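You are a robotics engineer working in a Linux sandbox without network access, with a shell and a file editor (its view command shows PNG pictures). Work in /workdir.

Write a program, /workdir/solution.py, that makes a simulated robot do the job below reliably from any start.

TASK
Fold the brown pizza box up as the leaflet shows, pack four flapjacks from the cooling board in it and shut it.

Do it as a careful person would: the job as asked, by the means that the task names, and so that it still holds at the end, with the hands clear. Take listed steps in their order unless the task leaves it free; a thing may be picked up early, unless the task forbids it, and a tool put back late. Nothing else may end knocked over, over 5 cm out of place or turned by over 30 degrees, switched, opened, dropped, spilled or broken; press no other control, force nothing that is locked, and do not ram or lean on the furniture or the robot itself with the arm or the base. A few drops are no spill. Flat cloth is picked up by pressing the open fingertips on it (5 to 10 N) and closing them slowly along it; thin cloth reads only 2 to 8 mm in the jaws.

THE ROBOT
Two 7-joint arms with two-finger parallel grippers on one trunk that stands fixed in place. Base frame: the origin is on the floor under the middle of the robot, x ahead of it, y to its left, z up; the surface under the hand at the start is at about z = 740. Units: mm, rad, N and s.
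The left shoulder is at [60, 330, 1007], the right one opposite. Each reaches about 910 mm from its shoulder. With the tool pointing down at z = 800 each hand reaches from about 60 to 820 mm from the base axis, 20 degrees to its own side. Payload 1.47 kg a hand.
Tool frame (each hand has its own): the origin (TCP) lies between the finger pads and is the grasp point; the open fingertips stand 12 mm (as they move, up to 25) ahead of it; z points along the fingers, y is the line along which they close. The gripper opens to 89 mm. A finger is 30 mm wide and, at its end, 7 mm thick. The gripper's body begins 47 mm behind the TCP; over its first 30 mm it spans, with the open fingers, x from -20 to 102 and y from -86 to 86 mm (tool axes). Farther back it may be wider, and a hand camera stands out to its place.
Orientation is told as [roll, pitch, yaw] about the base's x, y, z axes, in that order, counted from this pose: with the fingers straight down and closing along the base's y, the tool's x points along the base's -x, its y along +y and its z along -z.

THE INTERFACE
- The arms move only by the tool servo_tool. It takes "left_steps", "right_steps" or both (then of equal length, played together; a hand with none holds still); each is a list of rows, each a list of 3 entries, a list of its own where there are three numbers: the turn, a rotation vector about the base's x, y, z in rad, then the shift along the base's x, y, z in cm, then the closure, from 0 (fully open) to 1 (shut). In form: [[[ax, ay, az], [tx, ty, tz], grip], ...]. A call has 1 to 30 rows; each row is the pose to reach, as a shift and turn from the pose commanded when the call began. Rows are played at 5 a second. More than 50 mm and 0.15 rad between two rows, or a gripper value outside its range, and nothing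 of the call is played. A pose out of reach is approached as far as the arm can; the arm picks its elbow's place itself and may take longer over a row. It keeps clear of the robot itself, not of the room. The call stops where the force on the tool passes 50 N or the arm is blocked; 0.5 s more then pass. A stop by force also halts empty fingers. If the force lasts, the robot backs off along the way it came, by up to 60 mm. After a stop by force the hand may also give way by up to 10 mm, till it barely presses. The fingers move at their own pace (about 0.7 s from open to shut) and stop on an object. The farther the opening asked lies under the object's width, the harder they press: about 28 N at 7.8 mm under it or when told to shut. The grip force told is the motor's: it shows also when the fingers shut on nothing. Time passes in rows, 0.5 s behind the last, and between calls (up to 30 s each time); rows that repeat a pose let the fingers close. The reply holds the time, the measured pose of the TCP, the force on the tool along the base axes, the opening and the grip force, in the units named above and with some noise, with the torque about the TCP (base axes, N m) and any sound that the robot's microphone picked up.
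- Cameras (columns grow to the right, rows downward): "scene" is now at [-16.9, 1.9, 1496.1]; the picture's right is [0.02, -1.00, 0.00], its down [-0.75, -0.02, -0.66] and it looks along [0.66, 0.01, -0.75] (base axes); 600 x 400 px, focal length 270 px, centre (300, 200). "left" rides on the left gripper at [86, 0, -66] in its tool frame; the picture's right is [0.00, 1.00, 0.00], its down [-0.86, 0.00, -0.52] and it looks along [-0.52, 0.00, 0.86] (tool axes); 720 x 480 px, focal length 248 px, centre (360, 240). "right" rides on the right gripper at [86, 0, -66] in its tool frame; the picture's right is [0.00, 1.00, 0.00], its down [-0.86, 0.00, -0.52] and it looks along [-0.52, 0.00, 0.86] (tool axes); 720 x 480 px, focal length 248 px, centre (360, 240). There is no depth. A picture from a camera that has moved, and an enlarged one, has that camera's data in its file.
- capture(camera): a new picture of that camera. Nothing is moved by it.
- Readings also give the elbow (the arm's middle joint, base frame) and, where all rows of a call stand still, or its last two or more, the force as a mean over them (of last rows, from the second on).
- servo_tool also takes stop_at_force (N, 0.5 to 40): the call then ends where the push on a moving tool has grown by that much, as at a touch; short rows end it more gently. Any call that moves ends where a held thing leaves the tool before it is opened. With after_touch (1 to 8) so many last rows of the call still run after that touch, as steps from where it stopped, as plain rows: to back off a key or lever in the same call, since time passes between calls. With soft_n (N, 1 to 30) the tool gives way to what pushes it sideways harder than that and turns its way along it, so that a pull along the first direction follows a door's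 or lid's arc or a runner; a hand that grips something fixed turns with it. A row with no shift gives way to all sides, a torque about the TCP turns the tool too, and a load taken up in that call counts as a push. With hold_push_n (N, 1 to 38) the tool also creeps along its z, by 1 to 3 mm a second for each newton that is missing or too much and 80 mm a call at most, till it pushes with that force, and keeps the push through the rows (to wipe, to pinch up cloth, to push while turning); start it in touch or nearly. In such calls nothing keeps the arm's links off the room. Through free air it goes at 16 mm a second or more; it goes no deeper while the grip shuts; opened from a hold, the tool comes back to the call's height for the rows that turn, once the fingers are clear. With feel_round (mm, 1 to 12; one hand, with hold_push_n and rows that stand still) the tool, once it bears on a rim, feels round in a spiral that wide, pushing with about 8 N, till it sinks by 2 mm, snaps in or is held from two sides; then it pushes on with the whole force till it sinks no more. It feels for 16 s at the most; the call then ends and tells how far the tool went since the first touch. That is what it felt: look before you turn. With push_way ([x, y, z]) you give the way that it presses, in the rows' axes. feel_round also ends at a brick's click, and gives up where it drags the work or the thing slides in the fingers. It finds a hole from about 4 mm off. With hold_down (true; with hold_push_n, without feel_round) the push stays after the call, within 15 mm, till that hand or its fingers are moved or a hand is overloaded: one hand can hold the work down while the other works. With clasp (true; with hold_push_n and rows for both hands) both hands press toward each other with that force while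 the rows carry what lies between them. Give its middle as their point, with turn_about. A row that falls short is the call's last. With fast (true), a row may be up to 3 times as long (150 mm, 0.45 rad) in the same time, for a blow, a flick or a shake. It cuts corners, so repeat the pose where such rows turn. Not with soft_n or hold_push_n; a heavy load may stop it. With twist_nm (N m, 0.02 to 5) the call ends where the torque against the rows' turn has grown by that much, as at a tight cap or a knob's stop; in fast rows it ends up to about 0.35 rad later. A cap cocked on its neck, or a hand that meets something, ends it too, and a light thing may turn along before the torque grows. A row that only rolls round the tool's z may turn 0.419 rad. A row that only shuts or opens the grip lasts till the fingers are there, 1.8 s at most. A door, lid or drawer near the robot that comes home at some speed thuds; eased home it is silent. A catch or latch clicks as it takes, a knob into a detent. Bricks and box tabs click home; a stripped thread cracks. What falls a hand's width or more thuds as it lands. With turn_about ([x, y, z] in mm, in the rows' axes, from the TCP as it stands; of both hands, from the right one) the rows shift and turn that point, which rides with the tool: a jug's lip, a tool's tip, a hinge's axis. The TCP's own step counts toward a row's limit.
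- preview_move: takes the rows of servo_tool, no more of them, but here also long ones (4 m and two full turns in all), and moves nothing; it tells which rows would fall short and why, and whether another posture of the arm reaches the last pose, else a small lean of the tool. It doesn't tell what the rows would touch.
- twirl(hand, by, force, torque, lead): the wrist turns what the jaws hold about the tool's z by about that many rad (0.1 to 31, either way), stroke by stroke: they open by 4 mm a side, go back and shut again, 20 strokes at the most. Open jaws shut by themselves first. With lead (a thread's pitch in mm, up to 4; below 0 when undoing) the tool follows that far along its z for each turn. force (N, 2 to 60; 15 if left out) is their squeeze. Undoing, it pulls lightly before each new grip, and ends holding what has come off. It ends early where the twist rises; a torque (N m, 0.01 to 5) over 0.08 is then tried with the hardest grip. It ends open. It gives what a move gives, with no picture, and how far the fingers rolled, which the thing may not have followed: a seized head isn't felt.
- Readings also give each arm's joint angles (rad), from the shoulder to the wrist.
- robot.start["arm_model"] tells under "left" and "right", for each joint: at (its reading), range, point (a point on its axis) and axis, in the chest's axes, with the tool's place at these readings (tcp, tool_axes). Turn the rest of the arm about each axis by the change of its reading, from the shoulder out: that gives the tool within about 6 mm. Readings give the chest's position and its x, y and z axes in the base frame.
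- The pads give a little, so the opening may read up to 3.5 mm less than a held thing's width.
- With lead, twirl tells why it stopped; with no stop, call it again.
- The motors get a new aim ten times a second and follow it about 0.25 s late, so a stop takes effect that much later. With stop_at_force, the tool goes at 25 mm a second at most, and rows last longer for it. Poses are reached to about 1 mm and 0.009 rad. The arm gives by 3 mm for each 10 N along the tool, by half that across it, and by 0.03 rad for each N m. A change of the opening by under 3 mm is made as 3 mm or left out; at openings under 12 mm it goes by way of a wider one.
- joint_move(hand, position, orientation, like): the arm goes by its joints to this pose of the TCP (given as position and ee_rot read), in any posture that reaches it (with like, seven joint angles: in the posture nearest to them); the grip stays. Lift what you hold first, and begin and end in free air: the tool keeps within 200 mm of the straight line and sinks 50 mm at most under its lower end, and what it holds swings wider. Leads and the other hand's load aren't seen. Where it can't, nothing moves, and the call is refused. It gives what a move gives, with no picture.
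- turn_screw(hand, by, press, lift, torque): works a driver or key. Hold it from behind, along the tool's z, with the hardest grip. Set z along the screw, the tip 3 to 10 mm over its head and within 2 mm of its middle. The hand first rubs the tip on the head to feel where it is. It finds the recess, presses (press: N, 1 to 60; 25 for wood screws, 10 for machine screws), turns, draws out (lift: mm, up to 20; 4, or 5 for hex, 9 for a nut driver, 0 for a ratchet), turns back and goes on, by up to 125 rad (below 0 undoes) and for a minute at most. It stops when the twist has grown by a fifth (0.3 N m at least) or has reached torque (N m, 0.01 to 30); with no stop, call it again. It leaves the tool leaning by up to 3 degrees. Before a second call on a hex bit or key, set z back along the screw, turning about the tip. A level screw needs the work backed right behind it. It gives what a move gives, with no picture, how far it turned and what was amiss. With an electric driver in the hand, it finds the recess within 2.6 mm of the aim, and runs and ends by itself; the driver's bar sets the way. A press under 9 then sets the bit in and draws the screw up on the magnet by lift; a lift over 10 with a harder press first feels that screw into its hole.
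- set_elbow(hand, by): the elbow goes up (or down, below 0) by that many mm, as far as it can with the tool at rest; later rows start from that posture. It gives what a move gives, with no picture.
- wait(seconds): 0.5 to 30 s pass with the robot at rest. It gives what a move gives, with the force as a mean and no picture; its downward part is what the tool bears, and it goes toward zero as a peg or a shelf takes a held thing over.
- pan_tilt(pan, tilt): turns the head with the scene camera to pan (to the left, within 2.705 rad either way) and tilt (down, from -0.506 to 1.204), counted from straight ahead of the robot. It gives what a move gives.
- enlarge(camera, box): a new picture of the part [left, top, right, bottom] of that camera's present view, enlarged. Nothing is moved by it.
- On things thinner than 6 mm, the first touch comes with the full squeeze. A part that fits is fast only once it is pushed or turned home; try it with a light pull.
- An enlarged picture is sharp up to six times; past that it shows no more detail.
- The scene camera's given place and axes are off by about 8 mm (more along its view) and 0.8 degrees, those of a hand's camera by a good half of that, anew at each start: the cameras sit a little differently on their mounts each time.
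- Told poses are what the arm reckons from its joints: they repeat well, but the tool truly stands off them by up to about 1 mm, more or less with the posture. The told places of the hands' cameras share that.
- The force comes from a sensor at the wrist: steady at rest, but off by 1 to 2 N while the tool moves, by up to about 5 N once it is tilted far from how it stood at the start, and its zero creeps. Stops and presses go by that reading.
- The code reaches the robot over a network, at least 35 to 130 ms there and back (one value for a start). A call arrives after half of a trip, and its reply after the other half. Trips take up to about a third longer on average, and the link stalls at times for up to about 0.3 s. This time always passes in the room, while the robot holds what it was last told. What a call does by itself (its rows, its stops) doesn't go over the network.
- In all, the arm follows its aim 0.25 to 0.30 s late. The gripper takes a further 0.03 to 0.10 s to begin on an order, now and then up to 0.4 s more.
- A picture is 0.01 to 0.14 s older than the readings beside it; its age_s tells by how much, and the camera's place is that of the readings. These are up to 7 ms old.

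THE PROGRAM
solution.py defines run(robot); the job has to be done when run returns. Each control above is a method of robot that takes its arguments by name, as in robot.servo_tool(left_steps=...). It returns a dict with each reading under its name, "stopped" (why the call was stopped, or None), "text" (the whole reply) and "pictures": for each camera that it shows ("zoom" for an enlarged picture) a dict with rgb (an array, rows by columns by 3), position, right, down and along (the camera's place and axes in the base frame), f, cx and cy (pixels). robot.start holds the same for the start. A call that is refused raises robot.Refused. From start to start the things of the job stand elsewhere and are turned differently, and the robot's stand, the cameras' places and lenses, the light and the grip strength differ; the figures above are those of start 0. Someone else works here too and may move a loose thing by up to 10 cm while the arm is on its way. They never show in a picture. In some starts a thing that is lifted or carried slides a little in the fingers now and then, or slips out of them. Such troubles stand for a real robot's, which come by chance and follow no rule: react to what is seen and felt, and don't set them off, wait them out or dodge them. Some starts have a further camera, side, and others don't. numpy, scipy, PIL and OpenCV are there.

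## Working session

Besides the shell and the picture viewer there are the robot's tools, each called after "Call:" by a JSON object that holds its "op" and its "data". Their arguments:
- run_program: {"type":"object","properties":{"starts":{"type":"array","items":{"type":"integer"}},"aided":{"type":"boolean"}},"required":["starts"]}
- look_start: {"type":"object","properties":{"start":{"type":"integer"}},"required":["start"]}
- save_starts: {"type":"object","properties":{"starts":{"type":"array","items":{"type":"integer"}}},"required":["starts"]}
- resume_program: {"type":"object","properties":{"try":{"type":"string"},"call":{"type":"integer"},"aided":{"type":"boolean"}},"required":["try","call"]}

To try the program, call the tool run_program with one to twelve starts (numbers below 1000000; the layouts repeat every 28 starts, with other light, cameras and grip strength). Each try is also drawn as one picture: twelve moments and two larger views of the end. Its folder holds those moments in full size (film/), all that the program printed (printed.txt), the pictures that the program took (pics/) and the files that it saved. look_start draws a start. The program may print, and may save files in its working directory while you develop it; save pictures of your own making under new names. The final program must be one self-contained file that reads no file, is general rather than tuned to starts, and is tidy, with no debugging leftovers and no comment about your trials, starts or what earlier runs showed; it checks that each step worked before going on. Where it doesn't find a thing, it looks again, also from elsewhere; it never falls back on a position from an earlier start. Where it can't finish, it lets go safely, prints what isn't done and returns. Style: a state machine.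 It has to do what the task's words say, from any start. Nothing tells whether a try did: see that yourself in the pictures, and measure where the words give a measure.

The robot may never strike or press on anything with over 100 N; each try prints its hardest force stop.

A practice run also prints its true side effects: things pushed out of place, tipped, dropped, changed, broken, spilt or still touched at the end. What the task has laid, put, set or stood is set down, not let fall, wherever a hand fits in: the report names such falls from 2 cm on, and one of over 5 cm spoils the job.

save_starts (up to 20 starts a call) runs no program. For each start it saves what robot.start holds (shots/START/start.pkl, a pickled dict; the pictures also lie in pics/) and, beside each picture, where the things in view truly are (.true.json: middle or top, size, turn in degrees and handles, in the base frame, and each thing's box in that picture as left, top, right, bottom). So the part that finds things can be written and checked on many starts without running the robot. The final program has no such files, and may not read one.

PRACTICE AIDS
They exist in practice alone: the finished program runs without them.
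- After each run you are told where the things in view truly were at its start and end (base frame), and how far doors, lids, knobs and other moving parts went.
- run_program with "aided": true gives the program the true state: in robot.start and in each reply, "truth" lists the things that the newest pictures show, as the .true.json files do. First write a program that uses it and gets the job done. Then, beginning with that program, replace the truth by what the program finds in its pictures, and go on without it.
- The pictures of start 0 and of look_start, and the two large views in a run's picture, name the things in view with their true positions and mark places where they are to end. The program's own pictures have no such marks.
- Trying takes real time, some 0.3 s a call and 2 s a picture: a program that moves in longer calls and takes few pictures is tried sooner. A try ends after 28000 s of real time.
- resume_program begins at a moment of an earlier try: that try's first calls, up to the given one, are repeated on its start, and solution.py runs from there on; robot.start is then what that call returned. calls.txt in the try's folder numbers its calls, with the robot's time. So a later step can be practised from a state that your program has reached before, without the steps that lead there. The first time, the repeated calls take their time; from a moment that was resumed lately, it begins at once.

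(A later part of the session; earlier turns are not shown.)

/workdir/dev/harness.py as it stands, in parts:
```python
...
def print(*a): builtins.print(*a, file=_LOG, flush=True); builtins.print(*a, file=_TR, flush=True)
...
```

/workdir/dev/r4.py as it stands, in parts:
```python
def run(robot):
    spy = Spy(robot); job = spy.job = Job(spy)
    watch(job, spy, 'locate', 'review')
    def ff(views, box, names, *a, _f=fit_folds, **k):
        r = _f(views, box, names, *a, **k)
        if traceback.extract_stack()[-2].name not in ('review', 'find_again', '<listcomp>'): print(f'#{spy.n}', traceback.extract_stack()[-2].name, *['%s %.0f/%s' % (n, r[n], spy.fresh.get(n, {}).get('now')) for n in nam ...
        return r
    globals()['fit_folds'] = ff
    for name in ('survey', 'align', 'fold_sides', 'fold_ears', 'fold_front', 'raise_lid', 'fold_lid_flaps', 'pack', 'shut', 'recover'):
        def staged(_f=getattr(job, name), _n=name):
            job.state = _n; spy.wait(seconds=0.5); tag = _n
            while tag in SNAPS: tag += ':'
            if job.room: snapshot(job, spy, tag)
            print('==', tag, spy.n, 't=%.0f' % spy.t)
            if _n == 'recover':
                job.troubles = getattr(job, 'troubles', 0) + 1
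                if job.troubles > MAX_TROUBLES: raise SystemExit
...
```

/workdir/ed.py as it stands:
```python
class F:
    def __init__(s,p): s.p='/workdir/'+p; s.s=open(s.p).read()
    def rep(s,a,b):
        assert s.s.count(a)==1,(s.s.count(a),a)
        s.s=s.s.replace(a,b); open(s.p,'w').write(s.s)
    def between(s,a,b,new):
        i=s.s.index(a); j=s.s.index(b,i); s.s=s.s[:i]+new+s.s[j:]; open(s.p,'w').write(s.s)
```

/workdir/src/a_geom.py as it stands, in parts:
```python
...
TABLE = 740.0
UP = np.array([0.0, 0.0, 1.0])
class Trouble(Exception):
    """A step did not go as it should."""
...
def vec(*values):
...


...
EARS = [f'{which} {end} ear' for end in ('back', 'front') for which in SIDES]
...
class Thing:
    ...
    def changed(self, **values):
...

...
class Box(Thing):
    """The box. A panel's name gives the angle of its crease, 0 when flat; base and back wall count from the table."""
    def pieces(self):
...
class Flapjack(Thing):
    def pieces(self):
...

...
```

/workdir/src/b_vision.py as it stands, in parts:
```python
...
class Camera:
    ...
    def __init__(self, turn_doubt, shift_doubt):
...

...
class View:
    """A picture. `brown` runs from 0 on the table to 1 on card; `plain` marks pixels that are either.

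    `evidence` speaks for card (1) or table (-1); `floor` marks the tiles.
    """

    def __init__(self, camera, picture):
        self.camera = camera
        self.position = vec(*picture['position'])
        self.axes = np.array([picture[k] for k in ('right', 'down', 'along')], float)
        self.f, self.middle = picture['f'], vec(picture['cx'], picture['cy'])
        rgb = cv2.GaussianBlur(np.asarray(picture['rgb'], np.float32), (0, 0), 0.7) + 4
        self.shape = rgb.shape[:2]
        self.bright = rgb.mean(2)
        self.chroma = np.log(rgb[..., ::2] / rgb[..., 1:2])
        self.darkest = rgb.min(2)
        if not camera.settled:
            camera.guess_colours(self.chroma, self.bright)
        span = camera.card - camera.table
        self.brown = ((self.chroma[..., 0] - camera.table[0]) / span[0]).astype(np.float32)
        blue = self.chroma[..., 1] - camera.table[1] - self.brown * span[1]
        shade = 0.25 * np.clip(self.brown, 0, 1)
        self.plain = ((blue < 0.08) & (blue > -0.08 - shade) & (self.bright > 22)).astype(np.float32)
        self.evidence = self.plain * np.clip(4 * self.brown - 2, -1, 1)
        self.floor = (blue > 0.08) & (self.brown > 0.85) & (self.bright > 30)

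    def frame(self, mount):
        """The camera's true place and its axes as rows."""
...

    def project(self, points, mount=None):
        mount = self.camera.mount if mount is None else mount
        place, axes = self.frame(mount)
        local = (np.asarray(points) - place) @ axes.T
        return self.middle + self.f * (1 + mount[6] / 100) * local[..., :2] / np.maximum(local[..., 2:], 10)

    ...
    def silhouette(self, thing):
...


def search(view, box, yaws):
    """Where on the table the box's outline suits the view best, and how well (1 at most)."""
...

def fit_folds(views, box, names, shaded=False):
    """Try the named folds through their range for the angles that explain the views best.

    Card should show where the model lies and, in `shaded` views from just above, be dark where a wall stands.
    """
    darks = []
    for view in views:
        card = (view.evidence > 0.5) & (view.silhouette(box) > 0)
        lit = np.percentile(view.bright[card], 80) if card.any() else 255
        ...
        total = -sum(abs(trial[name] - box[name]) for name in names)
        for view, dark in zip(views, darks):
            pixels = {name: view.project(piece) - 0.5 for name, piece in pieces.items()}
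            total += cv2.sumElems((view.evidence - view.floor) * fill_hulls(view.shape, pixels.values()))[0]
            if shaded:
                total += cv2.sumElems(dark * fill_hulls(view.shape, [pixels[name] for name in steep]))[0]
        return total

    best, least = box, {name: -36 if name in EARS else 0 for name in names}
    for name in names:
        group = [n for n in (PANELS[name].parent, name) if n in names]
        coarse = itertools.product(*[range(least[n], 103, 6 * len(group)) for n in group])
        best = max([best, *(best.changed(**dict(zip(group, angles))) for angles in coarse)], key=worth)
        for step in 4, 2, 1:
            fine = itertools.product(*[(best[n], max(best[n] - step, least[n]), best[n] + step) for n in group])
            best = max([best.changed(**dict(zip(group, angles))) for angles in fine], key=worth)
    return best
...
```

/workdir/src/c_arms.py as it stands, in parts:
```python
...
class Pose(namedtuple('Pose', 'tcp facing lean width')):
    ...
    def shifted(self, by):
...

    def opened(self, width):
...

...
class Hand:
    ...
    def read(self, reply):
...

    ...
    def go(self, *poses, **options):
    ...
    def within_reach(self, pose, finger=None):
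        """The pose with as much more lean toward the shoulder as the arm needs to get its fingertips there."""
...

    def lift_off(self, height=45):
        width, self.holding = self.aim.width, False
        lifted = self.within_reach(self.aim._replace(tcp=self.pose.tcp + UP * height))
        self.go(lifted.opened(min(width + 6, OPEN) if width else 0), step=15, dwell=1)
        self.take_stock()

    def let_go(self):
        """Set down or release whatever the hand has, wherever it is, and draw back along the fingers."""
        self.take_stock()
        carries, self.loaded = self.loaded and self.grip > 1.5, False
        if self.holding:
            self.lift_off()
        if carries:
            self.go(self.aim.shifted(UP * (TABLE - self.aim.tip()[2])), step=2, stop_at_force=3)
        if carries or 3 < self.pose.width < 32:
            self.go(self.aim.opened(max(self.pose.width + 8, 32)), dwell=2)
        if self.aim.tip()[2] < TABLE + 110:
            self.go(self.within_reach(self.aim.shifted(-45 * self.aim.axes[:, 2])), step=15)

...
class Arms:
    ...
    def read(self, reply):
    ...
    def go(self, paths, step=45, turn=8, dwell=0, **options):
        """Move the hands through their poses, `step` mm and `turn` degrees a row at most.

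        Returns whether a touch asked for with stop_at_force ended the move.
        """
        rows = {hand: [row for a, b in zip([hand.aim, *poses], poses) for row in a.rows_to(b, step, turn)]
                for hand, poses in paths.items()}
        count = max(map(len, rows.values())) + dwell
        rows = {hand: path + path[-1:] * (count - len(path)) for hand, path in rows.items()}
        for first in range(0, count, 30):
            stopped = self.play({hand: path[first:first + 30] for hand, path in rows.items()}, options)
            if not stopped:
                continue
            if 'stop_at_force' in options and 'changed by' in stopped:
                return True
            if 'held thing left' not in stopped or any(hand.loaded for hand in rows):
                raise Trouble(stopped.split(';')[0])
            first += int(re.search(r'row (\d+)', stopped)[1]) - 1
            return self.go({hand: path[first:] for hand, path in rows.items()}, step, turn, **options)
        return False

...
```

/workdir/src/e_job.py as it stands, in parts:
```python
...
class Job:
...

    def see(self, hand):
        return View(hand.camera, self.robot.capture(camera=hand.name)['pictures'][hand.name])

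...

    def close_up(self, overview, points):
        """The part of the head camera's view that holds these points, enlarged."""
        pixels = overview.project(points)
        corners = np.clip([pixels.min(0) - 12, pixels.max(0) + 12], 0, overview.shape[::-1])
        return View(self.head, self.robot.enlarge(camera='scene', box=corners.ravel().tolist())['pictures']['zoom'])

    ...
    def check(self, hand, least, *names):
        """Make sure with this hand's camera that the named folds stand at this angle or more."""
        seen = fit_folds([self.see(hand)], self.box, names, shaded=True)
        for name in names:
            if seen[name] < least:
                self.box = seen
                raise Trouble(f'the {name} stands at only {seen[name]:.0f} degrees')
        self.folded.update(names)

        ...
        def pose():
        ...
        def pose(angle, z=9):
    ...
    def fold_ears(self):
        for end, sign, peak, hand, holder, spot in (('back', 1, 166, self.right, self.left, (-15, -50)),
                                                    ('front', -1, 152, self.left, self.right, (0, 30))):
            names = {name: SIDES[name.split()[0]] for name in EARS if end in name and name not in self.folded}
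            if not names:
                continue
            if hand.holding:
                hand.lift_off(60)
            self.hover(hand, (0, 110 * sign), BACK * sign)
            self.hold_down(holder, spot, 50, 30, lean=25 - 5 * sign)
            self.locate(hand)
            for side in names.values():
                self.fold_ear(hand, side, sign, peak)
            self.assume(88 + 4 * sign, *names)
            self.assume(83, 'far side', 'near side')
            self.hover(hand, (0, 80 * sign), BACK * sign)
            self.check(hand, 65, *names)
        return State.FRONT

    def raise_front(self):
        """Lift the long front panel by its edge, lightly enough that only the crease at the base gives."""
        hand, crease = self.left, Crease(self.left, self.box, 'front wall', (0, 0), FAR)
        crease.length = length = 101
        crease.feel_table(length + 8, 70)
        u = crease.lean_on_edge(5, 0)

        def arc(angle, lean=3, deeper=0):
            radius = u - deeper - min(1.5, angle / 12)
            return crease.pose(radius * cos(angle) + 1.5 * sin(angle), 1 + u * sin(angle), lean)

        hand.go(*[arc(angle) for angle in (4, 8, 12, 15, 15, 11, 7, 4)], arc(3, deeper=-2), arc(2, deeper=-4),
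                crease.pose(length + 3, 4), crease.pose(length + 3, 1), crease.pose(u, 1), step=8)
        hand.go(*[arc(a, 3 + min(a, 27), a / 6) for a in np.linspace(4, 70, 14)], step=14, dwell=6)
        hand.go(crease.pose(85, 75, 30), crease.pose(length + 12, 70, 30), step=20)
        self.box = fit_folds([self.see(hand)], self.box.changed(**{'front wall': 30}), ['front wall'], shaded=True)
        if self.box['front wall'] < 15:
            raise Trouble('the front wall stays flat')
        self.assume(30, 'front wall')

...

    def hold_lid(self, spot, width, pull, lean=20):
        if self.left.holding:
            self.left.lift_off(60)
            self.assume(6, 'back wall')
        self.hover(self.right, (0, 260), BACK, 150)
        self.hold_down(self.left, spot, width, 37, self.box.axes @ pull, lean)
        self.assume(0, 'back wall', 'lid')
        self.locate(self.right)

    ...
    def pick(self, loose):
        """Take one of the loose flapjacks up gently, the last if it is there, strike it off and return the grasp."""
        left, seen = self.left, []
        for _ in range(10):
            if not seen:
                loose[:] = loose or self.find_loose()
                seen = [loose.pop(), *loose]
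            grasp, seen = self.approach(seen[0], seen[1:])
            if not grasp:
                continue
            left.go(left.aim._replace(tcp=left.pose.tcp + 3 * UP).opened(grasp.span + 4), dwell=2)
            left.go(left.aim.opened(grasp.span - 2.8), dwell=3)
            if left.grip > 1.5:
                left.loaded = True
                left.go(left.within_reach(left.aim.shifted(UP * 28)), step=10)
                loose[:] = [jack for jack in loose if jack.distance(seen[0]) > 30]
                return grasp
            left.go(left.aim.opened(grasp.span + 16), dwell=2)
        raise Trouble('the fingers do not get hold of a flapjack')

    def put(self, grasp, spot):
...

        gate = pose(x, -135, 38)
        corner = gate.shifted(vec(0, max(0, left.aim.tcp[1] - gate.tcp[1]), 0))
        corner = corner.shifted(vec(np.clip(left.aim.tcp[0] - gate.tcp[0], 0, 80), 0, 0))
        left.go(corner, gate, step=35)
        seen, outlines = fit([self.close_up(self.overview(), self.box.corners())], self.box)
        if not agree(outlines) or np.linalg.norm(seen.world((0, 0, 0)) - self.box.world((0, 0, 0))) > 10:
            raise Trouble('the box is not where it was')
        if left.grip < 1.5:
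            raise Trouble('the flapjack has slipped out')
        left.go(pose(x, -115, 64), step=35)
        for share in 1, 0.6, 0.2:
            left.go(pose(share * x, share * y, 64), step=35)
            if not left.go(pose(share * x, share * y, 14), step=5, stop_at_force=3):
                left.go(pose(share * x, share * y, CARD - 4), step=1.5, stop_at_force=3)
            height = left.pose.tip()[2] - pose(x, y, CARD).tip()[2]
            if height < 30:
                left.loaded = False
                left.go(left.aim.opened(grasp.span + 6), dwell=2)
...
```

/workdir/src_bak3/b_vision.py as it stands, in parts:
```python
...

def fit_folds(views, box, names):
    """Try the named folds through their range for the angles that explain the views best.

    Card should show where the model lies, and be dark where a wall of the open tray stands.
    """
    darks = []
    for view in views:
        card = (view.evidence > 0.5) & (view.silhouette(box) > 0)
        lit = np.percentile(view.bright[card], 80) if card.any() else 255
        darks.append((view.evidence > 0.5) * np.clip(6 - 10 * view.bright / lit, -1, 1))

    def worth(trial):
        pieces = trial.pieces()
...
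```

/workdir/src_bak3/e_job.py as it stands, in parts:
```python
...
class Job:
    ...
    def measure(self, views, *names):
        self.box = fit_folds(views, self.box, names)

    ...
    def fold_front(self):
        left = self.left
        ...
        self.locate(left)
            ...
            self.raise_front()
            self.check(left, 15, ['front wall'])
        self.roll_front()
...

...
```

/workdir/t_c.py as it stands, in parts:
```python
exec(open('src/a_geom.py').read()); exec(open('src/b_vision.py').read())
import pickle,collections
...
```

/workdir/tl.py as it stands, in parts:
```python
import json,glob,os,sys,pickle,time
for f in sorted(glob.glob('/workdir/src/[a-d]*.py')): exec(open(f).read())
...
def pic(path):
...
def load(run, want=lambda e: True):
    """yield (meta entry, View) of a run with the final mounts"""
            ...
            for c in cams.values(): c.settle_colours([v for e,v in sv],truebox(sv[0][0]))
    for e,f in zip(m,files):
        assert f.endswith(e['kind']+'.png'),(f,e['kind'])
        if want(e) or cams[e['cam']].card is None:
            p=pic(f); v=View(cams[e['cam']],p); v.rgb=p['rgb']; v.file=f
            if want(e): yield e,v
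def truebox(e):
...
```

View /tmp/m.png

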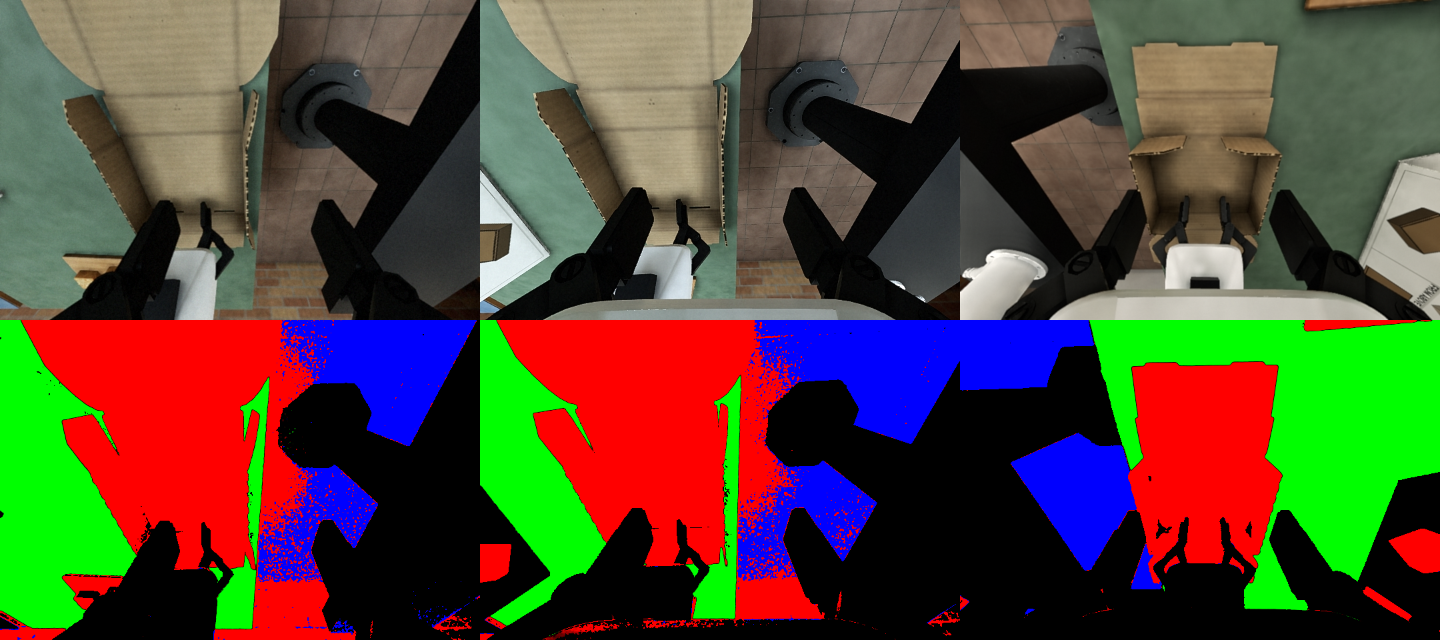

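```bash
cd /workdir && grep -E "fold_up|fold_ear " runs/069_start2/trace.txt | cut -c1-210 | sed 's/staged\///' | head -44
```

```text
  51 t=68 fold_sides/fold_up/feel_table L  [ 15.  -54.8   7.7] w54.5 g12 F [ 4.9 -0.8 36.9] R* [-93.   34.5   8.8] w88.7 g0 F [ 0.3 -0.4  0. ]
  52 t=70 fold_sides/fold_up/feel_table L  [ 15.  -54.8   7.7] w54.5 g12 F [ 5.3 -0.8 36.9] R* [-93.4  34.9   1.9] w88.7 g0 F [1.  0.4 1.5]
  53 t=72 fold_sides/fold_up/lean_on_edge L  [ 15.8 -54.1   7.7] w54.5 g12 F [ 6.4 -1.  37. ] R* [-80.3  37.4   5.2] w89.3 g0 F [-10.   -0.2  -0.7]
  54 t=74 fold_sides/fold_up L  [ 16.1 -54.    7.7] w54.5 g12 F [ 6.8 -1.1 36.9] R* [-69.8  37.9  30.3] w89.3 g0 F [-9.5  2.1  2.3]
  55 t=76 fold_sides/fold_up L  [ 16.2 -54.    7.7] w54.5 g12 F [ 7.  -1.1 36.9] R* [-90.2  35.4   3.3] w88.7 g0 F [-0.  -0.1  0.1]
  56 t=78 fold_sides/fold_up L  [ 16.1 -54.    7.7] w54.5 g12 F [ 7.1 -1.  36.9] R* [-61.7  35.2  44. ] w88.7 g0 F [-2.8 -0.5 -2.4]
  57 t=82 fold_sides/fold_up L  [ 16.1 -54.    7.7] w54.5 g12 F [ 6.5 -0.9 36.8] R* [-6.7 34.1 27.6] w89.3 g1 F [-2.4  0.5  6.6]
  58 t=84 fold_sides/fold_up L  [ 16.1 -54.    7.7] w54.5 g12 F [ 6.4 -1.  36.7] R* [-5.4 33.8 24.9] w89.3 g2 F [-3.6 -0.5  9.1]
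  59 t=85 fold_sides/fold_up L  [ 16.1 -54.    7.7] w54.5 g12 F [ 6.4 -0.9 36.5] R* [-4.7 34.2 23.8] w89.3 g1 F [-4.1 -1.3 10. ]
  60 t=91 fold_sides/fold_up L  [ 16.  -53.9   7.7] w54.5 g12 F [ 6.7 -1.  36.3] R* [-4.3 34.1 22.9] w89.3 g1 F [-3.6 -1.4  9. ]
  61 t=92 fold_sides/fold_up L  [ 16.  -53.9   7.7] w54.5 g12 F [ 6.5 -0.7 36.6] R* [-4.2 34.1 22.8] w89.3 g1 F [-3.6 -1.5  8.9]
  62 t=95 fold_sides/fold_up L  [ 15.9 -53.9   7.7] w54.5 g12 F [ 6.7 -0.9 36.5] R* [-62.   35.1  75.3] w88.7 g0 F [ 0.1  0.1 -0.2]
  74 t=110 fold_sides/fold_up/feel_table L  [-14.  -50.2   7.3] w55.1 g13 F [ 2.8 -1.6 37.6] R* [94.5 35.1  7.9] w88.7 g0 F [ 0.2 -0.4  0. ]
  75 t=111 fold_sides/fold_up/feel_table L  [-14.  -50.2   7.3] w55.1 g12 F [ 2.8 -1.5 37.4] R* [94.2 35.   2.1] w88.7 g0 F [-0.1 -0.1  0. ]
  76 t=114 fold_sides/fold_up/lean_on_edge L  [-15.5 -50.7   7.3] w55.1 g12 F [ 1.2 -1.1 36.3] R* [83.5 35.2  1.4] w89.3 g0 F [13.2  2.6  0.1]
  77 t=116 fold_sides/fold_up L  [-16.2 -50.9   7.3] w55.1 g12 F [ 0.1 -0.3 35.6] R* [73.  35.3 28.8] w89.3 g1 F [14.7  3.5  5.3]
  78 t=118 fold_sides/fold_up L  [-16.3 -50.9   7.3] w55.1 g12 F [ 0.6 -0.6 36. ] R* [90.1 35.   4.2] w88.7 g0 F [ 0.2 -0.4  0. ]
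  79 t=120 fold_sides/fold_up L  [-16.1 -50.9   7.3] w55.1 g12 F [ 0.6 -0.8 36.3] R* [63.3 34.1 44.1] w88.7 g0 F [ 3.9 -0.9 -0.9]
  80 t=124 fold_sides/fold_up L  [-16.1 -50.9   7.2] w55.1 g12 F [ 0.3 -0.6 36.1] R* [ 4.3 33.7 26.5] w89.3 g0 F [5.4 1.8 9.6]
  81 t=125 fold_sides/fold_up L  [-16.2 -50.9   7.2] w55.1 g12 F [ 0.1 -0.5 35.9] R* [ 3.7 33.8 25.1] w89.3 g0 F [ 4.6 -0.6 10.7]
  82 t=127 fold_sides/fold_up L  [-16.2 -50.9   7.2] w55.1 g12 F [-0.1 -0.3 35.8] R* [ 4.  33.4 23.1] w89.6 g2 F [ 5.3 -1.6 11. ]
  83 t=133 fold_sides/fold_up L  [-16.3 -50.9   7.2] w55.1 g12 F [ 0.1 -0.7 35.6] R* [ 3.9 33.5 22.6] w89.6 g1 F [ 4.6 -1.8  9.8]
  84 t=134 fold_sides/fold_up L  [-16.3 -50.9   7.2] w55.1 g12 F [-0.3 -0.4 35.9] R* [ 4.  33.8 22.5] w89.6 g2 F [ 4.6 -2.   9.7]
  85 t=137 fold_sides/fold_up L  [-16.3 -50.9   7.2] w55.1 g12 F [ 0.1 -0.9 36. ] R* [61.9 34.5 77.3] w88.7 g0 F [-0.2 -0.2 -0.2]
  91 t=144 fold_ears/fold_ear L  [-13.1 -50.4   7.2] w55.1 g12 F [ 0.3 -0.9 36.1] R* [-127.8   79.5    8.2] w0.0 g19 F [-0.  -0.2  0.3]
  92 t=150 fold_ears/fold_ear L  [-13.1 -50.4   7.2] w55.1 g12 F [ 0.3 -1.  36.1] R* [-55.1  39.    7.6] w0.0 g19 F [ 0.8 -0.   0.1]
  93 t=152 fold_ears/fold_ear L  [-13.1 -50.4   7.1] w55.1 g12 F [ 0.2 -0.7 36. ] R* [-55.1  39.    7.6] w0.0 g18 F [ 0.6 -0.  -0.1]
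  94 t=156 fold_ears/fold_ear L  [-13.  -50.3   7.1] w55.1 g13 F [ 0.4 -0.8 36. ] R* [-58.5 112.   83.8] w0.0 g19 F [ 0.1 -0.1 -0.2]
  95 t=158 fold_ears/fold_ear L  [-13.  -50.3   7.1] w55.1 g12 F [ 0.2 -1.  36.1] R* [126.6  78.3   8.1] w0.0 g18 F [-0.1  0.   0. ]
  96 t=165 fold_ears/fold_ear L  [-13.  -50.3   7.1] w55.1 g12 F [ 0.2 -0.8 35.8] R* [53.5 39.   7.8] w0.0 g19 F [-0.4  0.   0.1]
  97 t=167 fold_ears/fold_ear L  [-13.  -50.3   7.1] w55.1 g13 F [ 0.3 -1.  36.2] R* [53.5 39.   7.8] w0.0 g19 F [-0.2  0.   0.3]
  98 t=169 fold_ears/fold_ear L  [-13.  -50.3   7.1] w55.1 g12 F [ 0.5 -0.8 36.1] R* [ 57.2 111.2  84. ] w0.0 g18 F [ 0.3 -0.3 -0.2]
  110 t=184 fold_ears/fold_ear L* [-126.   -78.5    9.2] w0.0 g20 F [ 0.1 -0.6 -0.3] R  [ 0.2 29.7  9.5] w52.8 g8 F [ 3.8  0.6 30.7]
  111 t=191 fold_ears/fold_ear L* [-44.4 -47.2   9.3] w0.0 g20 F [ 0.4 -0.7 -0.2] R  [ 0.2 29.7  9.5] w52.8 g8 F [ 3.3  0.3 30.3]
  112 t=192 fold_ears/fold_ear L* [-44.5 -47.2   9.3] w0.0 g21 F [-0.  -0.6 -0.1] R  [ 0.2 29.7  9.5] w52.8 g8 F [ 3.3  0.2 30. ]
  113 t=195 fold_ears/fold_ear L* [ -57.4 -111.9   85.1] w0.0 g20 F [ 0.3 -0.1 -0.2] R  [ 0.2 29.7  9.4] w52.8 g8 F [ 3.   0.4 30.2]
  114 t=197 fold_ears/fold_ear L* [128.5 -78.1   8.4] w0.0 g20 F [ 0.4 -0.2  0. ] R  [ 0.2 29.7  9.4] w52.8 g8 F [ 3.6  0.3 30.7]
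  115 t=204 fold_ears/fold_ear L* [ 45.6 -47.8   9. ] w0.0 g20 F [-0.  -0.4  0. ] R  [ 0.1 29.8  9.4] w52.8 g8 F [ 3.2  0.3 30.4]
  116 t=205 fold_ears/fold_ear L* [ 45.6 -47.8   9. ] w0.0 g21 F [-0.3 -0.3 -0.3] R  [ 0.1 29.8  9.4] w52.8 g8 F [ 3.3  0.3 30.2]
  117 t=208 fold_ears/fold_ear L* [  58.9 -111.8   85.2] w0.0 g20 F [-0.  -0.3 -0.5] R  [ 0.1 29.8  9.4] w52.8 g8 F [ 3.1  0.4 30.1]
  178 t=328 fold_lid_flaps/fold_up/feel_table L  [ 15.5 152.4   7.4] w54.5 g12 F [ 6.2 -2.2 36.9] R* [-80.5 221.8   8.6] w88.7 g0 F [ 0.1 -0.2  0.1]
  179 t=329 fold_lid_flaps/fold_up/feel_table L  [ 15.5 152.4   7.4] w53.9 g12 F [ 5.5 -1.8 36.6] R* [-80.6 222.5   2.1] w88.7 g0 F [0.2 0.1 0.4]
  180 t=332 fold_lid_flaps/fold_up/lean_on_edge L  [ 15.5 152.6   7.4] w54.5 g12 F [ 5.7 -1.7 36.9] R* [-69.1 222.5   7. ] w89.3 g1 F [-13.4  -0.3  -0.8]
  181 t=334 fold_lid_flaps/fold_up L  [ 15.5 152.7   7.4] w53.9 g12 F [ 5.8 -1.7 36.6] R* [-60.  222.5  27. ] w89.3 g1 F [-9.2 -0.4  1.8]
```

```bash
cd /workdir && for r in runs/068_start{0,2,8,17,19} runs/069_start{2,8,24}; do echo $r $(grep -E "click" $r/log.txt | sed 's/.*\/\([a-z_]*\) heard:/\1:/' | tr '\n' ';'); grep -E "^#[0-9]+ (check|raise_front|swing_lid)" $r/log.txt | cut -d' ' -f3- | tr '\n' ';'; echo; done
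python3 - <<'P'
import re,glob
for r in sorted(glob.glob('runs/06[89]_*')):
    L=[l for l in open(r+'/trace.txt') if re.search(r'/fold_up L',l)]
    out=[];prev=None
    for l in L:
        F=[float(x) for x in re.findall(r'F \[([^\]]*)\]',l)[1].split()]; z=float(re.search(r'R\* \[([^\]]*)\]',l)[1].split()[2])
        if z>60 and prev: out.append('%.1f'%((sum((a-b)**2 for a,b in zip(prev,F)))**.5))
        prev=F
    print(r,*out)
P
```

```text
runs/068_start0 latch: click, click;

runs/068_start2 press: click, click;

runs/068_start8 latch: click, click;

runs/068_start17 latch: click, click;

runs/068_start19 latch: click, click;

runs/069_start2 latch: click, click;
far side 107/85.5;near side 109/87.5;far back ear 91/94.0 near back ear 86/90.6;far front ear 82/83.5 near front ear 82/83.2;front wall 31/30.3;front wall 92/89.4;back wall 34/None lid 1/None;far wing 109/95.6;near wing 109/97.2;flap 72/65.9;back wall 38/None lid 10/None;
runs/069_start8 latch: click, click;
far side 104/86.7;near side 109/87.3;far back ear 91/94.9 near back ear 87/91.7;far front ear 83/84.2 near front ear 81/83.2;front wall 31/30.3;front wall 92/89.4;back wall 33/None lid 3/None;far wing 109/96.6;near wing 109/96.8;flap 69/67.7;back wall 39/None lid 9/None;
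runs/069_start24 latch: click, click;
far side 103/86.9;near side 109/86.9;far back ear 89/93.4 near back ear 89/93.0;far front ear 82/84.3 near front ear 82/83.2;front wall 33/30.9;front wall 99/89.4;back wall 35/None lid 3/None;far wing 109/96.6;near wing 109/99.6;flap 69/69.4;back wall 41/None lid 7/None;
runs/068_start0 10.9 0.5 10.9 7.7 3.7 3.1
runs/068_start17 10.4 10.6 2.9 3.8 3.2
runs/068_start19 10.7 10.3 9.2 3.5 2.1
runs/068_start2 11.1 9.7 3.1 2.6 3.1
runs/068_start3 10.8
runs/068_start8 11.3 11.1 3.1 3.6 3.0
runs/069_start12 11.6 10.4
runs/069_start17 10.2 9.6 9.2 9.4 8.8
runs/069_start19 9.8 12.7 9.6 8.6 9.1
runs/069_start2 10.0 11.1 7.9 3.6 3.5
runs/069_start24 11.9 11.0 3.9 3.5 1.7
runs/069_start3 11.1 11.2
runs/069_start6 11.3 9.4
runs/069_start8 11.0 11.5 3.9 3.1 3.0
```

```bash
cd /workdir && awk '$1>=325 && $1<=405' runs/069_start24/trace.txt | grep -E "pick|put|let_go|approach" | cut -c1-125 | sed 's/staged\///'; awk '$1>=264 && $1<=278' runs/069_start24/trace.txt | grep -E "pick|put" | cut -c1-125
```

```text
  326 t=598 pack/pick/approach L* [ -94.6 -330.2   43.3] w58.4 g0 F [-0.4 -0.4  0.6] R  [147.1 402.2 296.7] w88.8 g0 F [ 1.1 
  328 t=603 pack/pick/approach L* [ -95.2 -331.    10.1] w58.4 g0 F [-0.3 -0.6  1. ] R  [147.1 402.2 296.7] w88.8 g0 F [ 1.1 
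  329 t=604 pack/pick L* [ -94.4 -330.8   10.4] w46.4 g0 F [-0.3 -0.5  0.3] R  [147.1 402.2 296.7] w88.8 g0 F [ 1.2 -0
  330 t=606 pack/pick L* [ -94.4 -330.8   10.1] w40.8 g3 F [-0.2 -0.5  0.4] R  [147.1 402.2 296.7] w88.8 g0 F [ 1.1 -0
  331 t=607 pack/pick L* [ -94.2 -330.9   38.1] w39.6 g0 F [-0.4 -0.6  0.5] R  [147.1 402.2 296.7] w88.8 g0 F [ 1.3 -0
  333 t=610 recover/clear_hands/let_go L* [ -94.4 -331.    82.7] w39.6 g0 F [-0.3 -0.7 -0.1] R  [147.  402.2 296.7] w88.8 g0 
  348 t=640 pick/find_loose/park L* [ 150.9 -536.8  297.2] w88.8 g0 F [ 0.  -0.7  0. ] R  [146.4 402.9 297.4] w88.8 g0 F [ 1.
  351 t=644 pack/pick/approach L* [ -93.2 -332.1   94.7] w58.0 g0 F [-0.1 -0.9  0.3] R  [146.3 402.9 297.4] w88.8 g0 F [ 1.2 
  352 t=645 pack/pick/approach L* [ -93.3 -331.9   94.8] w58.0 g0 F [-0.1 -0.7  0.3] R  [146.3 402.9 297.4] w88.8 g0 F [ 1.1 
  354 t=646 pack/pick/approach L* [ -94.6 -331.2   44. ] w58.0 g0 F [-0.1 -0.7  0.3] R  [146.4 402.9 297.4] w88.8 g0 F [ 1.1 
  356 t=651 pack/pick/approach L* [ -94.4 -332.4   10.4] w58.0 g0 F [-0.5 -0.5  0.9] R  [146.3 402.9 297.4] w88.8 g0 F [ 1.1 
  357 t=652 pack/pick L* [ -94.6 -332.3   10.5] w46.0 g0 F [-0.2 -0.8  0.3] R  [146.3 402.9 297.4] w88.8 g0 F [ 1.3 -0
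  358 t=654 pack/pick L* [ -94.6 -332.4   10.1] w39.6 g2 F [-0.3 -0.8  0.1] R  [146.3 402.9 297.4] w88.8 g0 F [ 1.2 -0
  359 t=655 pack/pick L* [ -94.2 -332.6   38.6] w39.6 g1 F [-0.3 -0.9 -0.1] R  [146.3 402.9 297.4] w88.8 g0 F [ 1.1 -0
  360 t=658 pack/put L* [  30.4 -135.5   38.8] w39.6 g1 F [-0.4 -0.8  0. ] R  [146.3 402.8 297.4] w88.8 g0 F [ 1.3  0.
  364 t=661 recover/clear_hands/let_go L* [  30.2 -134.2   83.6] w39.6 g1 F [-0.3 -0.7  0. ] R  [146.3 402.9 297.4] w88.8 g0 
  379 t=693 pick/find_loose/park L* [ 149.8 -534.3  297.3] w88.8 g0 F [-0.3 -0.7  0.2] R  [147.6 403.1 297.2] w88.8 g0 F [ 1.
  382 t=698 pack/pick/approach L* [  43.7 -130.6   94.6] w57.6 g0 F [-0.2 -0.5  0.1] R  [147.5 403.  297.2] w88.8 g0 F [ 1.4 
  383 t=699 pack/pick/approach L* [  43.9 -129.6   94.6] w57.6 g0 F [-0.2 -0.6  0.3] R  [147.6 403.  297.2] w88.8 g0 F [ 1.3 
  385 t=701 pack/pick/approach L* [  36.9 -135.5   43.8] w57.6 g0 F [-0.3 -0.7  0.5] R  [147.6 403.1 297.2] w88.8 g0 F [ 1.4 
  387 t=706 pack/pick/approach L* [  35.3 -135.1    0.1] w57.6 g0 F [-0.7 -0.7  1.1] R  [147.6 403.  297.2] w88.8 g0 F [ 1.5 
  388 t=707 pack/pick/approach L* [  36.3 -135.3   30.6] w57.6 g0 F [-0.2 -0.5  0.2] R  [147.5 403.1 297.2] w88.8 g0 F [ 1.6 
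  389 t=709 pack/pick/approach L* [  36.7 -137.1   85.4] w57.6 g0 F [-0.7 -0.5  0.3] R  [147.6 403.  297.2] w88.8 g0 F [ 1.4 
  390 t=710 pack/pick/approach L* [  36.6 -137.3   85.4] w57.6 g0 F [-0.8 -0.6  0.4] R  [147.6 403.  297.2] w88.8 g0 F [ 1.4 
  392 t=711 pack/pick/approach L* [  36.8 -132.4   33.9] w57.6 g0 F [-0.6 -0.5  0.5] R  [147.6 403.1 297.2] w88.8 g0 F [ 1.3 
  394 t=716 pack/pick/approach L* [  36.3 -133.     0.2] w57.6 g0 F [-0.6 -0.6  0.9] R  [147.6 403.  297.2] w88.8 g0 F [ 1.6 
  395 t=718 pack/pick L* [  36.7 -132.9    0.5] w46.0 g0 F [-0.3 -0.9  0.4] R  [147.6 403.1 297.2] w88.8 g0 F [ 1.4 -0
  396 t=719 pack/pick L* [  36.7 -132.9    0.1] w39.6 g2 F [-0.2 -0.9  0.8] R  [147.6 403.  297.2] w88.8 g0 F [ 1.5 -0
  397 t=720 pack/pick L* [  36.5 -132.8   28.4] w39.6 g2 F [-0.3 -0.9  0. ] R  [147.5 403.  297.2] w88.8 g0 F [ 1.4 -0
  398 t=722 pack/put L* [  30.4 -134.3   39.2] w39.6 g1 F [-0.5 -0.8 -0.3] R  [147.5 403.  297.2] w88.8 g0 F [ 1.5 -0.
  402 t=724 recover/clear_hands/let_go L* [  31.  -134.9   83.7] w39.6 g1 F [ 0.1 -0.5 -0.2] R  [147.5 403.  297.2] w88.8 g0 
  265 t=502 pack/pick/approach L* [-309.  -418.5   13.4] w68.0 g0 F [ 0.5 -1.2  0.9] R  [141.6 403.7 296.7] w88.8 g0 F [ 1.6 
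  266 t=503 staged/pack/pick L* [-308.8 -418.9   13.8] w56.0 g0 F [ 0.4 -0.9  0.2] R  [141.6 403.7 296.7] w88.8 g0 F [ 1.6 -0
  267 t=505 staged/pack/pick L* [-309.2 -419.2   14. ] w50.4 g4 F [ 0.5 -0.7  2.1] R  [141.6 403.7 296.7] w88.8 g0 F [ 1.7 -0
  268 t=506 staged/pack/pick L* [-309.4 -419.    40.8] w50.4 g3 F [-0.4 -1.  -0.5] R  [141.6 403.7 296.7] w88.8 g0 F [ 1.7 -0
  269 t=511 staged/pack/put L* [ -35.  -134.7   42.1] w50.4 g4 F [-0.7 -0.2 -0.4] R  [141.7 403.9 296.7] w88.8 g0 F [1.4 0.  
  272 t=512 staged/pack/put L* [ -35.2 -114.8   68.6] w50.4 g4 F [-0.6 -0.4 -0.7] R  [141.6 403.7 296.7] w88.8 g0 F [1.6 0.1 
  273 t=514 staged/pack/put L* [-34.9  31.9  67.7] w50.4 g4 F [-0.4 -0.5 -0.8] R  [141.7 403.7 296.7] w88.8 g0 F [1.6 0.2 0.1
  274 t=517 staged/pack/put L* [-35.3  31.8  18.5] w50.4 g4 F [-0.6 -0.5 -0.5] R  [141.6 403.7 296.7] w88.8 g0 F [1.4 0.3 0. 
  275 t=519 staged/pack/put L* [-35.4  32.1   6.9] w50.4 g4 F [-0.6 -0.6  0. ] R  [141.6 403.7 296.7] w88.8 g0 F [1.4 0.2 0.1
  276 t=521 staged/pack/put L* [-35.4  32.4   8.4] w58.4 g0 F [-0.4 -0.8  0. ] R  [141.6 403.7 296.7] w88.8 g0 F [1.3 0.2 0. 
  277 t=522 staged/pack/put L* [-35.3  46.7  66.6] w58.4 g0 F [-0.5 -0.7 -0.1] R  [141.6 403.7 296.7] w88.8 g0 F [1.4 0.4 0.1
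```

```bash
cd /workdir && for r in runs/06[6-9]_*; do x=$(grep -E "pack/pick L|pack/put L" $r/trace.txt | sed -E 's/.*(pick|put) L\* \[[^]]*\] w([0-9.]+) g([0-9]+).*/\2\/\3/' | uniq | tr '\n' ' '); [ -n "$x" ] && echo $r $x; done; python3 -c "
import json
for s in (0,2,8,24,19):
    print(s,[t.get('size') for t in json.load(open(f'shots/{s}/pics/000_scene.true.json'))['things'] if t['name']=='flapjack'])
m=json.load(open('runs/069_start24/meta.json'))
for e in m:
    if e['n'] in (325,327,343,350,353,355,362,374,384,393,400,412,424): print(e['n'],[(t['centre'],t['size'],t['yaw'],t['tilt']) for t in e['truth'] if t['name']=='flapjack' and t['centre'][1]>20])
"; grep -n "grip\|width" runs/069_start24/calls.txt | head -3; sed -n 329,332p runs/069_start24/calls.txt | cut -c1-200
```

```text
runs/066_start0 58.0/0 46.0/0 40.8/4 48.4/0 58.0/0 59.2/1 58.4/0 46.4/0 39.2/0
runs/066_start8 58.1/0 46.0/0 40.7/4 58.1/0 60.0/4 58.9/0 46.0/0 39.1/0
runs/068_start0 46.0/0 40.8/4 48.4/0 46.4/0 40.8/3 47.6/0 46.0/0 40.8/4 40.8/3 48.4/0 46.4/0 40.8/4 40.8/3 40.8/4 40.8/3 47.6/0
runs/068_start17 55.9/0 50.7/4 50.7/5 58.5/0 56.2/0 50.3/5 50.3/4 58.1/0 45.9/0 40.7/5 40.7/4 40.7/5 40.7/4 48.5/0 46.2/0 40.7/6 40.7/5 40.7/6 40.7/5 48.5/0
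runs/068_start19 56.0/0 50.8/4 58.4/0 46.0/0 40.8/4 48.4/0 45.6/0 40.8/5 40.8/4 40.8/6 48.4/0 46.4/0 40.8/4 40.8/5 40.8/4 40.8/5 40.8/4 48.4/0
runs/068_start2 46.1/0 41.2/5 41.2/4 40.9/5 40.9/4 40.9/3 48.4/0 46.4/0 40.9/3 40.9/4 40.9/3 40.9/4 40.9/3 47.6/0 46.4/0 40.9/3 47.6/0 46.1/0 40.9/4 40.9/5 48.4/0
runs/068_start8 46.0/0 40.7/4 48.3/0 46.4/0 40.7/5 40.7/4 40.7/5 40.7/4 40.7/5 48.3/0 46.4/0 40.7/4 40.7/3 40.7/4 48.3/0 45.6/0 40.3/4 40.3/5 40.3/4 47.9/0
runs/069_start2 46.1/0 40.9/4 48.4/0 46.4/0 40.9/3 40.9/4 40.9/3 40.9/4 47.6/0 46.4/0 40.9/3 47.6/0 46.1/0 40.9/4 40.9/5 40.9/4 48.4/0
runs/069_start24 56.0/0 50.4/4 50.4/3 50.4/4 58.4/0 46.0/0 40.8/4 40.8/3 40.8/4 48.4/0 46.4/0 41.2/4 41.2/3 41.2/4 41.2/3 40.8/3 47.6/0 46.4/0 40.8/3 39.6/0 46.0/0 39.6/2 39.6/1 46.0/0 39.6/2 39.6/1 46.0/0 39.6/1 58.4/0 46.4/0 40.0/1 57.6/0 45.6/0 39.6/2 39.6/1
runs/069_start8 46.0/0 40.7/4 48.3/0 46.4/0 40.3/5 40.3/6 40.3/5 40.3/6 47.9/0 46.4/0 40.7/5 40.3/4 40.3/5 40.3/4 40.7/5 48.3/0 46.0/0 40.7/4 40.7/3 40.7/4 40.7/5 48.3/0
0 [[52.0, 42.0, 18.0], [52.0, 42.0, 18.0], [52.0, 42.0, 18.0], [52.0, 42.0, 18.0]]
2 [[52.0, 42.0, 18.0], [52.0, 42.0, 18.0], [52.0, 42.0, 18.0], [52.0, 42.0, 18.0]]
8 [[52.0, 42.0, 18.0], [52.0, 42.0, 18.0], [52.0, 42.0, 18.0], [52.0, 42.0, 18.0]]
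24 [[52.0, 42.0, 18.0], [52.0, 42.0, 18.0], [52.0, 42.0, 18.0], [52.0, 42.0, 18.0]]
19 [[52.0, 42.0, 18.0], [52.0, 42.0, 18.0], [52.0, 42.0, 18.0], [52.0, 42.0, 18.0]]
325 [([615.0, 262.0, 759.0], [52.0, 42.0, 18.0], -71.0, 0)]
327 [([615.0, 262.0, 759.0], [52.0, 42.0, 18.0], -71.0, 0)]
350 [([615.0, 262.0, 759.0], [52.0, 42.0, 18.0], -71.0, 0)]
353 [([615.0, 262.0, 759.0], [52.0, 42.0, 18.0], -71.0, 0)]
355 [([615.0, 262.0, 759.0], [52.0, 42.0, 18.0], -71.0, 0)]
362 [([489.0, 65.0, 788.0], [52.0, 42.0, 18.0], -90.0, 1)]
384 [([483.0, 66.0, 749.0], [52.0, 42.0, 18.0], -90.0, 0)]
393 [([483.0, 66.0, 749.0], [52.0, 42.0, 18.0], -90.0, 0)]
400 [([489.0, 67.0, 788.0], [52.0, 42.0, 18.0], -90.0, 0)]
424 [([488.0, 70.0, 749.0], [52.0, 42.0, 18.0], -88.0, 0)]
329 604.2 s servo_tool
330 605.8 s servo_tool
331 607.2 s servo_tool
332 608.4 s wait
```

```bash
cd /workdir && cat > /tmp/e4.py <<'P'
exec(open('/workdir/ed.py').read())
f=F('src/b_vision.py')
f.rep("    def __init__(self, camera, picture):","    def __init__(self, camera, picture, edge=0.0):")
f.rep("""        self.floor = (blue > 0.08) & (self.brown > 0.85) & (self.bright > 30)
""","""        card, beyond = self.evidence > 0.5, self.beyond(edge)
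        lit = np.percentile(self.bright[card & ~beyond], 80) if (card & ~beyond).any() else 0
        self.floor = beyond & (self.brown > 0.7) & (self.bright > 22) & ((blue > 0.08) | (self.bright < 0.7 * lit))
        self.evidence[self.floor] = 0
""")
f.rep("`floor` marks the tiles.","`floor` marks the dull brown past the table's edge.")
f.rep("    def project(self",'''    def beyond(self, edge):
        """Marks the pixels that look past a table's edge which runs at this x."""
        place, axes = self.frame(self.camera.mount)
        normal = axes @ vec(place[2] - TABLE, 0, edge - place[0])
        rows, columns = np.indices(self.shape)
        return (columns - self.middle[0]) * normal[0] + (rows - self.middle[1]) * normal[1] + self.f * normal[2] < 0

    def project(self''')
f=F('tl.py')
f.rep("p=pic(f); v=View(cams[e['cam']],p);","p=pic(f); v=View(cams[e['cam']],p,edge);")
f.rep("    for e,f in zip(m,files):\n        assert","    try: edge=pickle.loads(zlib.decompress(base64.b64decode(list(json.load(open(f'/workdir/runs/{run}/snaps.json')).values())[0][1])))['room']['edge']\n    except Exception: edge=0\n    for e,f in zip(m,files):\n        assert")
f.rep("import json,","import zlib,base64,json,")
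P
python3 /tmp/e4.py
cat > t13.py <<'P'
# checks with/without shading: positive (after fold) and negative (before fold, model claims folded)
exec(open('tl.py').read())
from multiprocessing import Pool
def one(run):
    out=[]
    for e,v in load(run,lambda e:e['cam']!='scene' and (e['where'][-2] in('check','raise_front','swing_lid') or e['where'][-2]=='locate' and e['where'][-3] in('fold_sides','fold_ears','hold_lid','fold_front'))):
        t=truebox(e); b=Box(**e['box']); st=e['state']; pos=e['where'][-2]!='locate'
        if t is None: continue
        names={'fold_sides':['far side','near side'],'fold_ears':[k for k in EARS if ('back' in k)==(e['cam']=='right')],'fold_front':['front wall'],'fold_lid_flaps':['far wing','near wing','flap']}.get(st,[])
        if e['where'][-2]=='swing_lid': continue
        for k in names:
            if k not in t.known: continue
            if pos and b[k]<20: continue
            if not pos and t[k]>20: continue
            c=v.project(t.pieces()[k].mean(0))
            if pos and st in('fold_sides','fold_lid_flaps') and run>'069' and abs(c[0]-360)>60: continue
            bb=b if pos else b.changed(**{k:30 if k=='front wall' else 88})
            out.append((k.replace('far ','').replace('near ','') if 'ear' in k.split() else k,pos,t[k],fit_folds([v],bb,[k])[k],fit_folds([v],bb,[k],True)[k],run,e['n']))
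    return out
R=sum(Pool(2).map(one,sys.argv[1:]),[])
for k in sorted({r[0] for r in R}):
    for lo,hi in((-40,20),(20,50),(50,130)):
        S=[r for r in R if r[0]==k and lo<=r[2]<hi]
        if S: print(f'{k:11}',len(S),'true',np.percentile([r[2] for r in S],[0,100]),'plain',np.percentile([r[3] for r in S],[0,10,50,90,100]),'shaded',np.percentile([r[4] for r in S],[0,10,50,90,100]))
print([r for r in R if (r[2]>60 and r[3]<min(r[2]-12,75)) or (r[2]<20 and r[3]>50)])
P
time python3 t13.py 069_start{8,19,2,17,3,6,12,24} 068_start{0,8,19,2,17}
```

```text
back ear    22 true [-21.2  -9.5] plain [-26.  -22.9 -14.    7.6  14. ] shaded [-23.  -21.   -8.5   7.3   9. ]
back ear    22 true [90.6 94.9] plain [74.  89.3 92.  92.  93. ] shaded [86.  87.  88.5 91.  91. ]
far side    13 true [0. 0.] plain [0. 0. 0. 0. 0.] shaded [0. 0. 0. 0. 0.]
far side    19 true [85.5 87. ] plain [ 81.   82.   91.  105.4 109. ] shaded [ 81.  81.  91. 106. 107.]
far wing    8 true [0.1 1.1] plain [0. 0. 0. 0. 0.] shaded [0. 0. 0. 0. 0.]
far wing    18 true [95.6 97.3] plain [ 94.   95.   96.  101.1 109. ] shaded [ 87.   93.8  99.5 109.  109. ]
flap        24 true [0.9 1. ] plain [0.  0.  0.  2.7 4. ] shaded [0.  0.  0.  2.7 4. ]
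flap        13 true [65.9 69.4] plain [ 0.  13.  69.  70.8 72. ] shaded [ 0.  13.  69.  70.8 72. ]
front ear   26 true [-21.2  -9.4] plain [-15.  -14.  -12.5  21.5  26. ] shaded [-14.  -14.  -12.5  10.   16. ]
front ear   36 true [82.2 87.4] plain [73.  83.  84.  87.5 96. ] shaded [ 48.   49.5  63.   82.  109. ]
front wall  8 true [0. 0.] plain [0. 0. 0. 1. 1.] shaded [0. 0. 0. 1. 1.]
front wall  5 true [29.7 30.7] plain [30.  30.4 31.  32.  32. ] shaded [30.  30.4 31.  32.  32. ]
front wall  8 true [89.3 89.4] plain [90. 90. 91. 91. 91.] shaded [ 92.   92.   97.   99.3 100. ]
near side   28 true [ 0.  11.3] plain [0.  0.  0.  1.3 5. ] shaded [0.  0.  0.  1.3 5. ]
near side   19 true [84.4 91.1] plain [ 89.  89.  94. 109. 109.] shaded [ 89.   93.6 107.  109.  109. ]
near wing   16 true [0.2 0.3] plain [0. 0. 0. 0. 1.] shaded [0. 0. 0. 0. 1.]
near wing   13 true [96.1 99.6] plain [ 96.   96.   99.  101.6 109. ] shaded [ 98.  99. 102. 109. 109.]
[('back ear', True, 93.3, 74, 87, '069_start6', 100), ('flap', True, 69.2, 0, 0, '068_start0', 451), ('flap', True, 67.7, 1, 1, '068_start17', 403)]
real	0m15.305s
user	0m26.916s
sys	0m0.922s
```

```bash
cd /workdir && cat > /tmp/e5.py <<'P'
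exec(open('/workdir/ed.py').read())
f=F('src/b_vision.py')
f.between("def fit_folds(","    best, least = box,",'''def fit_folds(views, box, names):
    """Try the named folds through their range for the angles at which the model covers card and little else."""
    def worth(trial):
        covered = sum(cv2.sumElems((view.evidence - view.floor) * view.silhouette(trial))[0] for view in views)
        return covered - sum(abs(trial[name] - box[name]) for name in names)

''')
f=F('src/e_job.py')
f.rep("self.box, names, shaded=True)","self.box, names)")
f.rep("['front wall'], shaded=True)","['front wall'])")
f.rep("self.check(hand, 65, *names)","self.check(hand, 55, *names)")
f.between("    def see(self, hand):","    def close_up(",'''    def view(self, camera, picture):
        return View(camera, picture, self.room.edge if self.room else 0)

    def see(self, hand):
        return self.view(hand.camera, self.robot.capture(camera=hand.name)['pictures'][hand.name])

    def overview(self):
        return self.view(self.head, self.robot.capture(camera='scene')['pictures']['scene'])

''')
f.rep("return View(self.head, self.robot.enlarge(","return self.view(self.head, self.robot.enlarge(")
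f.between("            left.go(left.aim._replace(tcp=left.pose.tcp + 3 * UP)","                left.go(left.within_reach(left.aim.shifted(UP * 28))","""            left.go(left.aim._replace(tcp=left.pose.tcp + 3 * UP))
            if left.grip_gently(grasp.span):
""")
f.rep("""        if left.grip < 1.5:
            raise Trouble('the flapjack has slipped out')
""","""        if left.grip < 0.5:
            raise Trouble('the flapjack has slipped out')
""")
f=F('src/c_arms.py')
f.rep("    def lift_off(self",'''    def grip_gently(self, span):
        """Shut on something soft of about this width, a millimetre further each time, until it is just held."""
        for width in span - 2.8 - np.arange(4):
            self.go(self.aim.opened(width + 6.8), dwell=2)
            self.go(self.aim.opened(width), dwell=3)
            if self.grip > 2.5:
                self.loaded = True
                break
        return self.loaded

    def lift_off(self''')
f.rep("carries, self.loaded = self.loaded and self.grip > 1.5, False","carries, self.loaded = self.loaded, False")
f.rep("""            if 'held thing left' not in stopped or any(hand.loaded for hand in rows):
                raise Trouble(stopped.split(';')[0])
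""","""            if 'held thing left' not in stopped:
                raise Trouble(stopped.split(';')[0])
            if self.left.loaded:
                self.left.loaded = False
                raise Trouble('the flapjack has slipped out')
""")
P
python3 /tmp/e5.py; python3 t10.py 069_start19 069_start17 069_start3 069_start6 069_start12 069_start24 068_start19| grep -v head | cut -c1-170;  python3 mock.py 0 2>&1 | grep -v "close\|z 7" | tail -3
```

```text
069_start19 #122 EARS before (-1 -6 -2.1) near side 12/87
    all  (1 0 -0.0) near side 12/87 near front ear 116/-13 near back ear 116/-13 True [159 328]/[201 430] 2s
069_start17 #237 EARS before (-2 -7 -1.7) near side 61/84 near front ear -15/-6 near back ear -15/-6
    all  (-0 0 -0.0) near side 61/84 near front ear 18/-6 near back ear 14/-6 True [154 328]/[164 384] 3s
069_start3 #125 FRONT before (2 2 -0.3) far front ear 50/85 near front ear 61/83
    all  (0 -1 0.0) far front ear 50/85 near front ear 61/83 True [145 298]/[201 332] 5s
069_start6 #125 FRONT before (3 1 -0.2) far front ear 54/86 near front ear 109/83
    all  (-0 0 0.0) far front ear 54/86 near front ear 109/83 True [180 401]/[199 440] 4s
069_start12 #173 FRONT before (1 3 -0.1) far front ear 48/85 near front ear 63/82
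    all  (1 0 -0.2) far front ear 48/85 near front ear 63/82 True [190 430]/[213 429] 4s
069_start24 #336 SHUT before (0 1 0.2) 
    all  (-1 1 0.2)  True [239 373]/[238 376] 4s
068_start19 #382 SHUT before (-1 6 -1.0) back wall 90/51 lid 90/44 flap 90/55
    all  (-0 1 0.1)  True [365 214]/[367 275] 3s
  put [ 30 -28] 42.0 0 92
The box is folded, packed and shut.
0 t=601 526.5 -60.0
```

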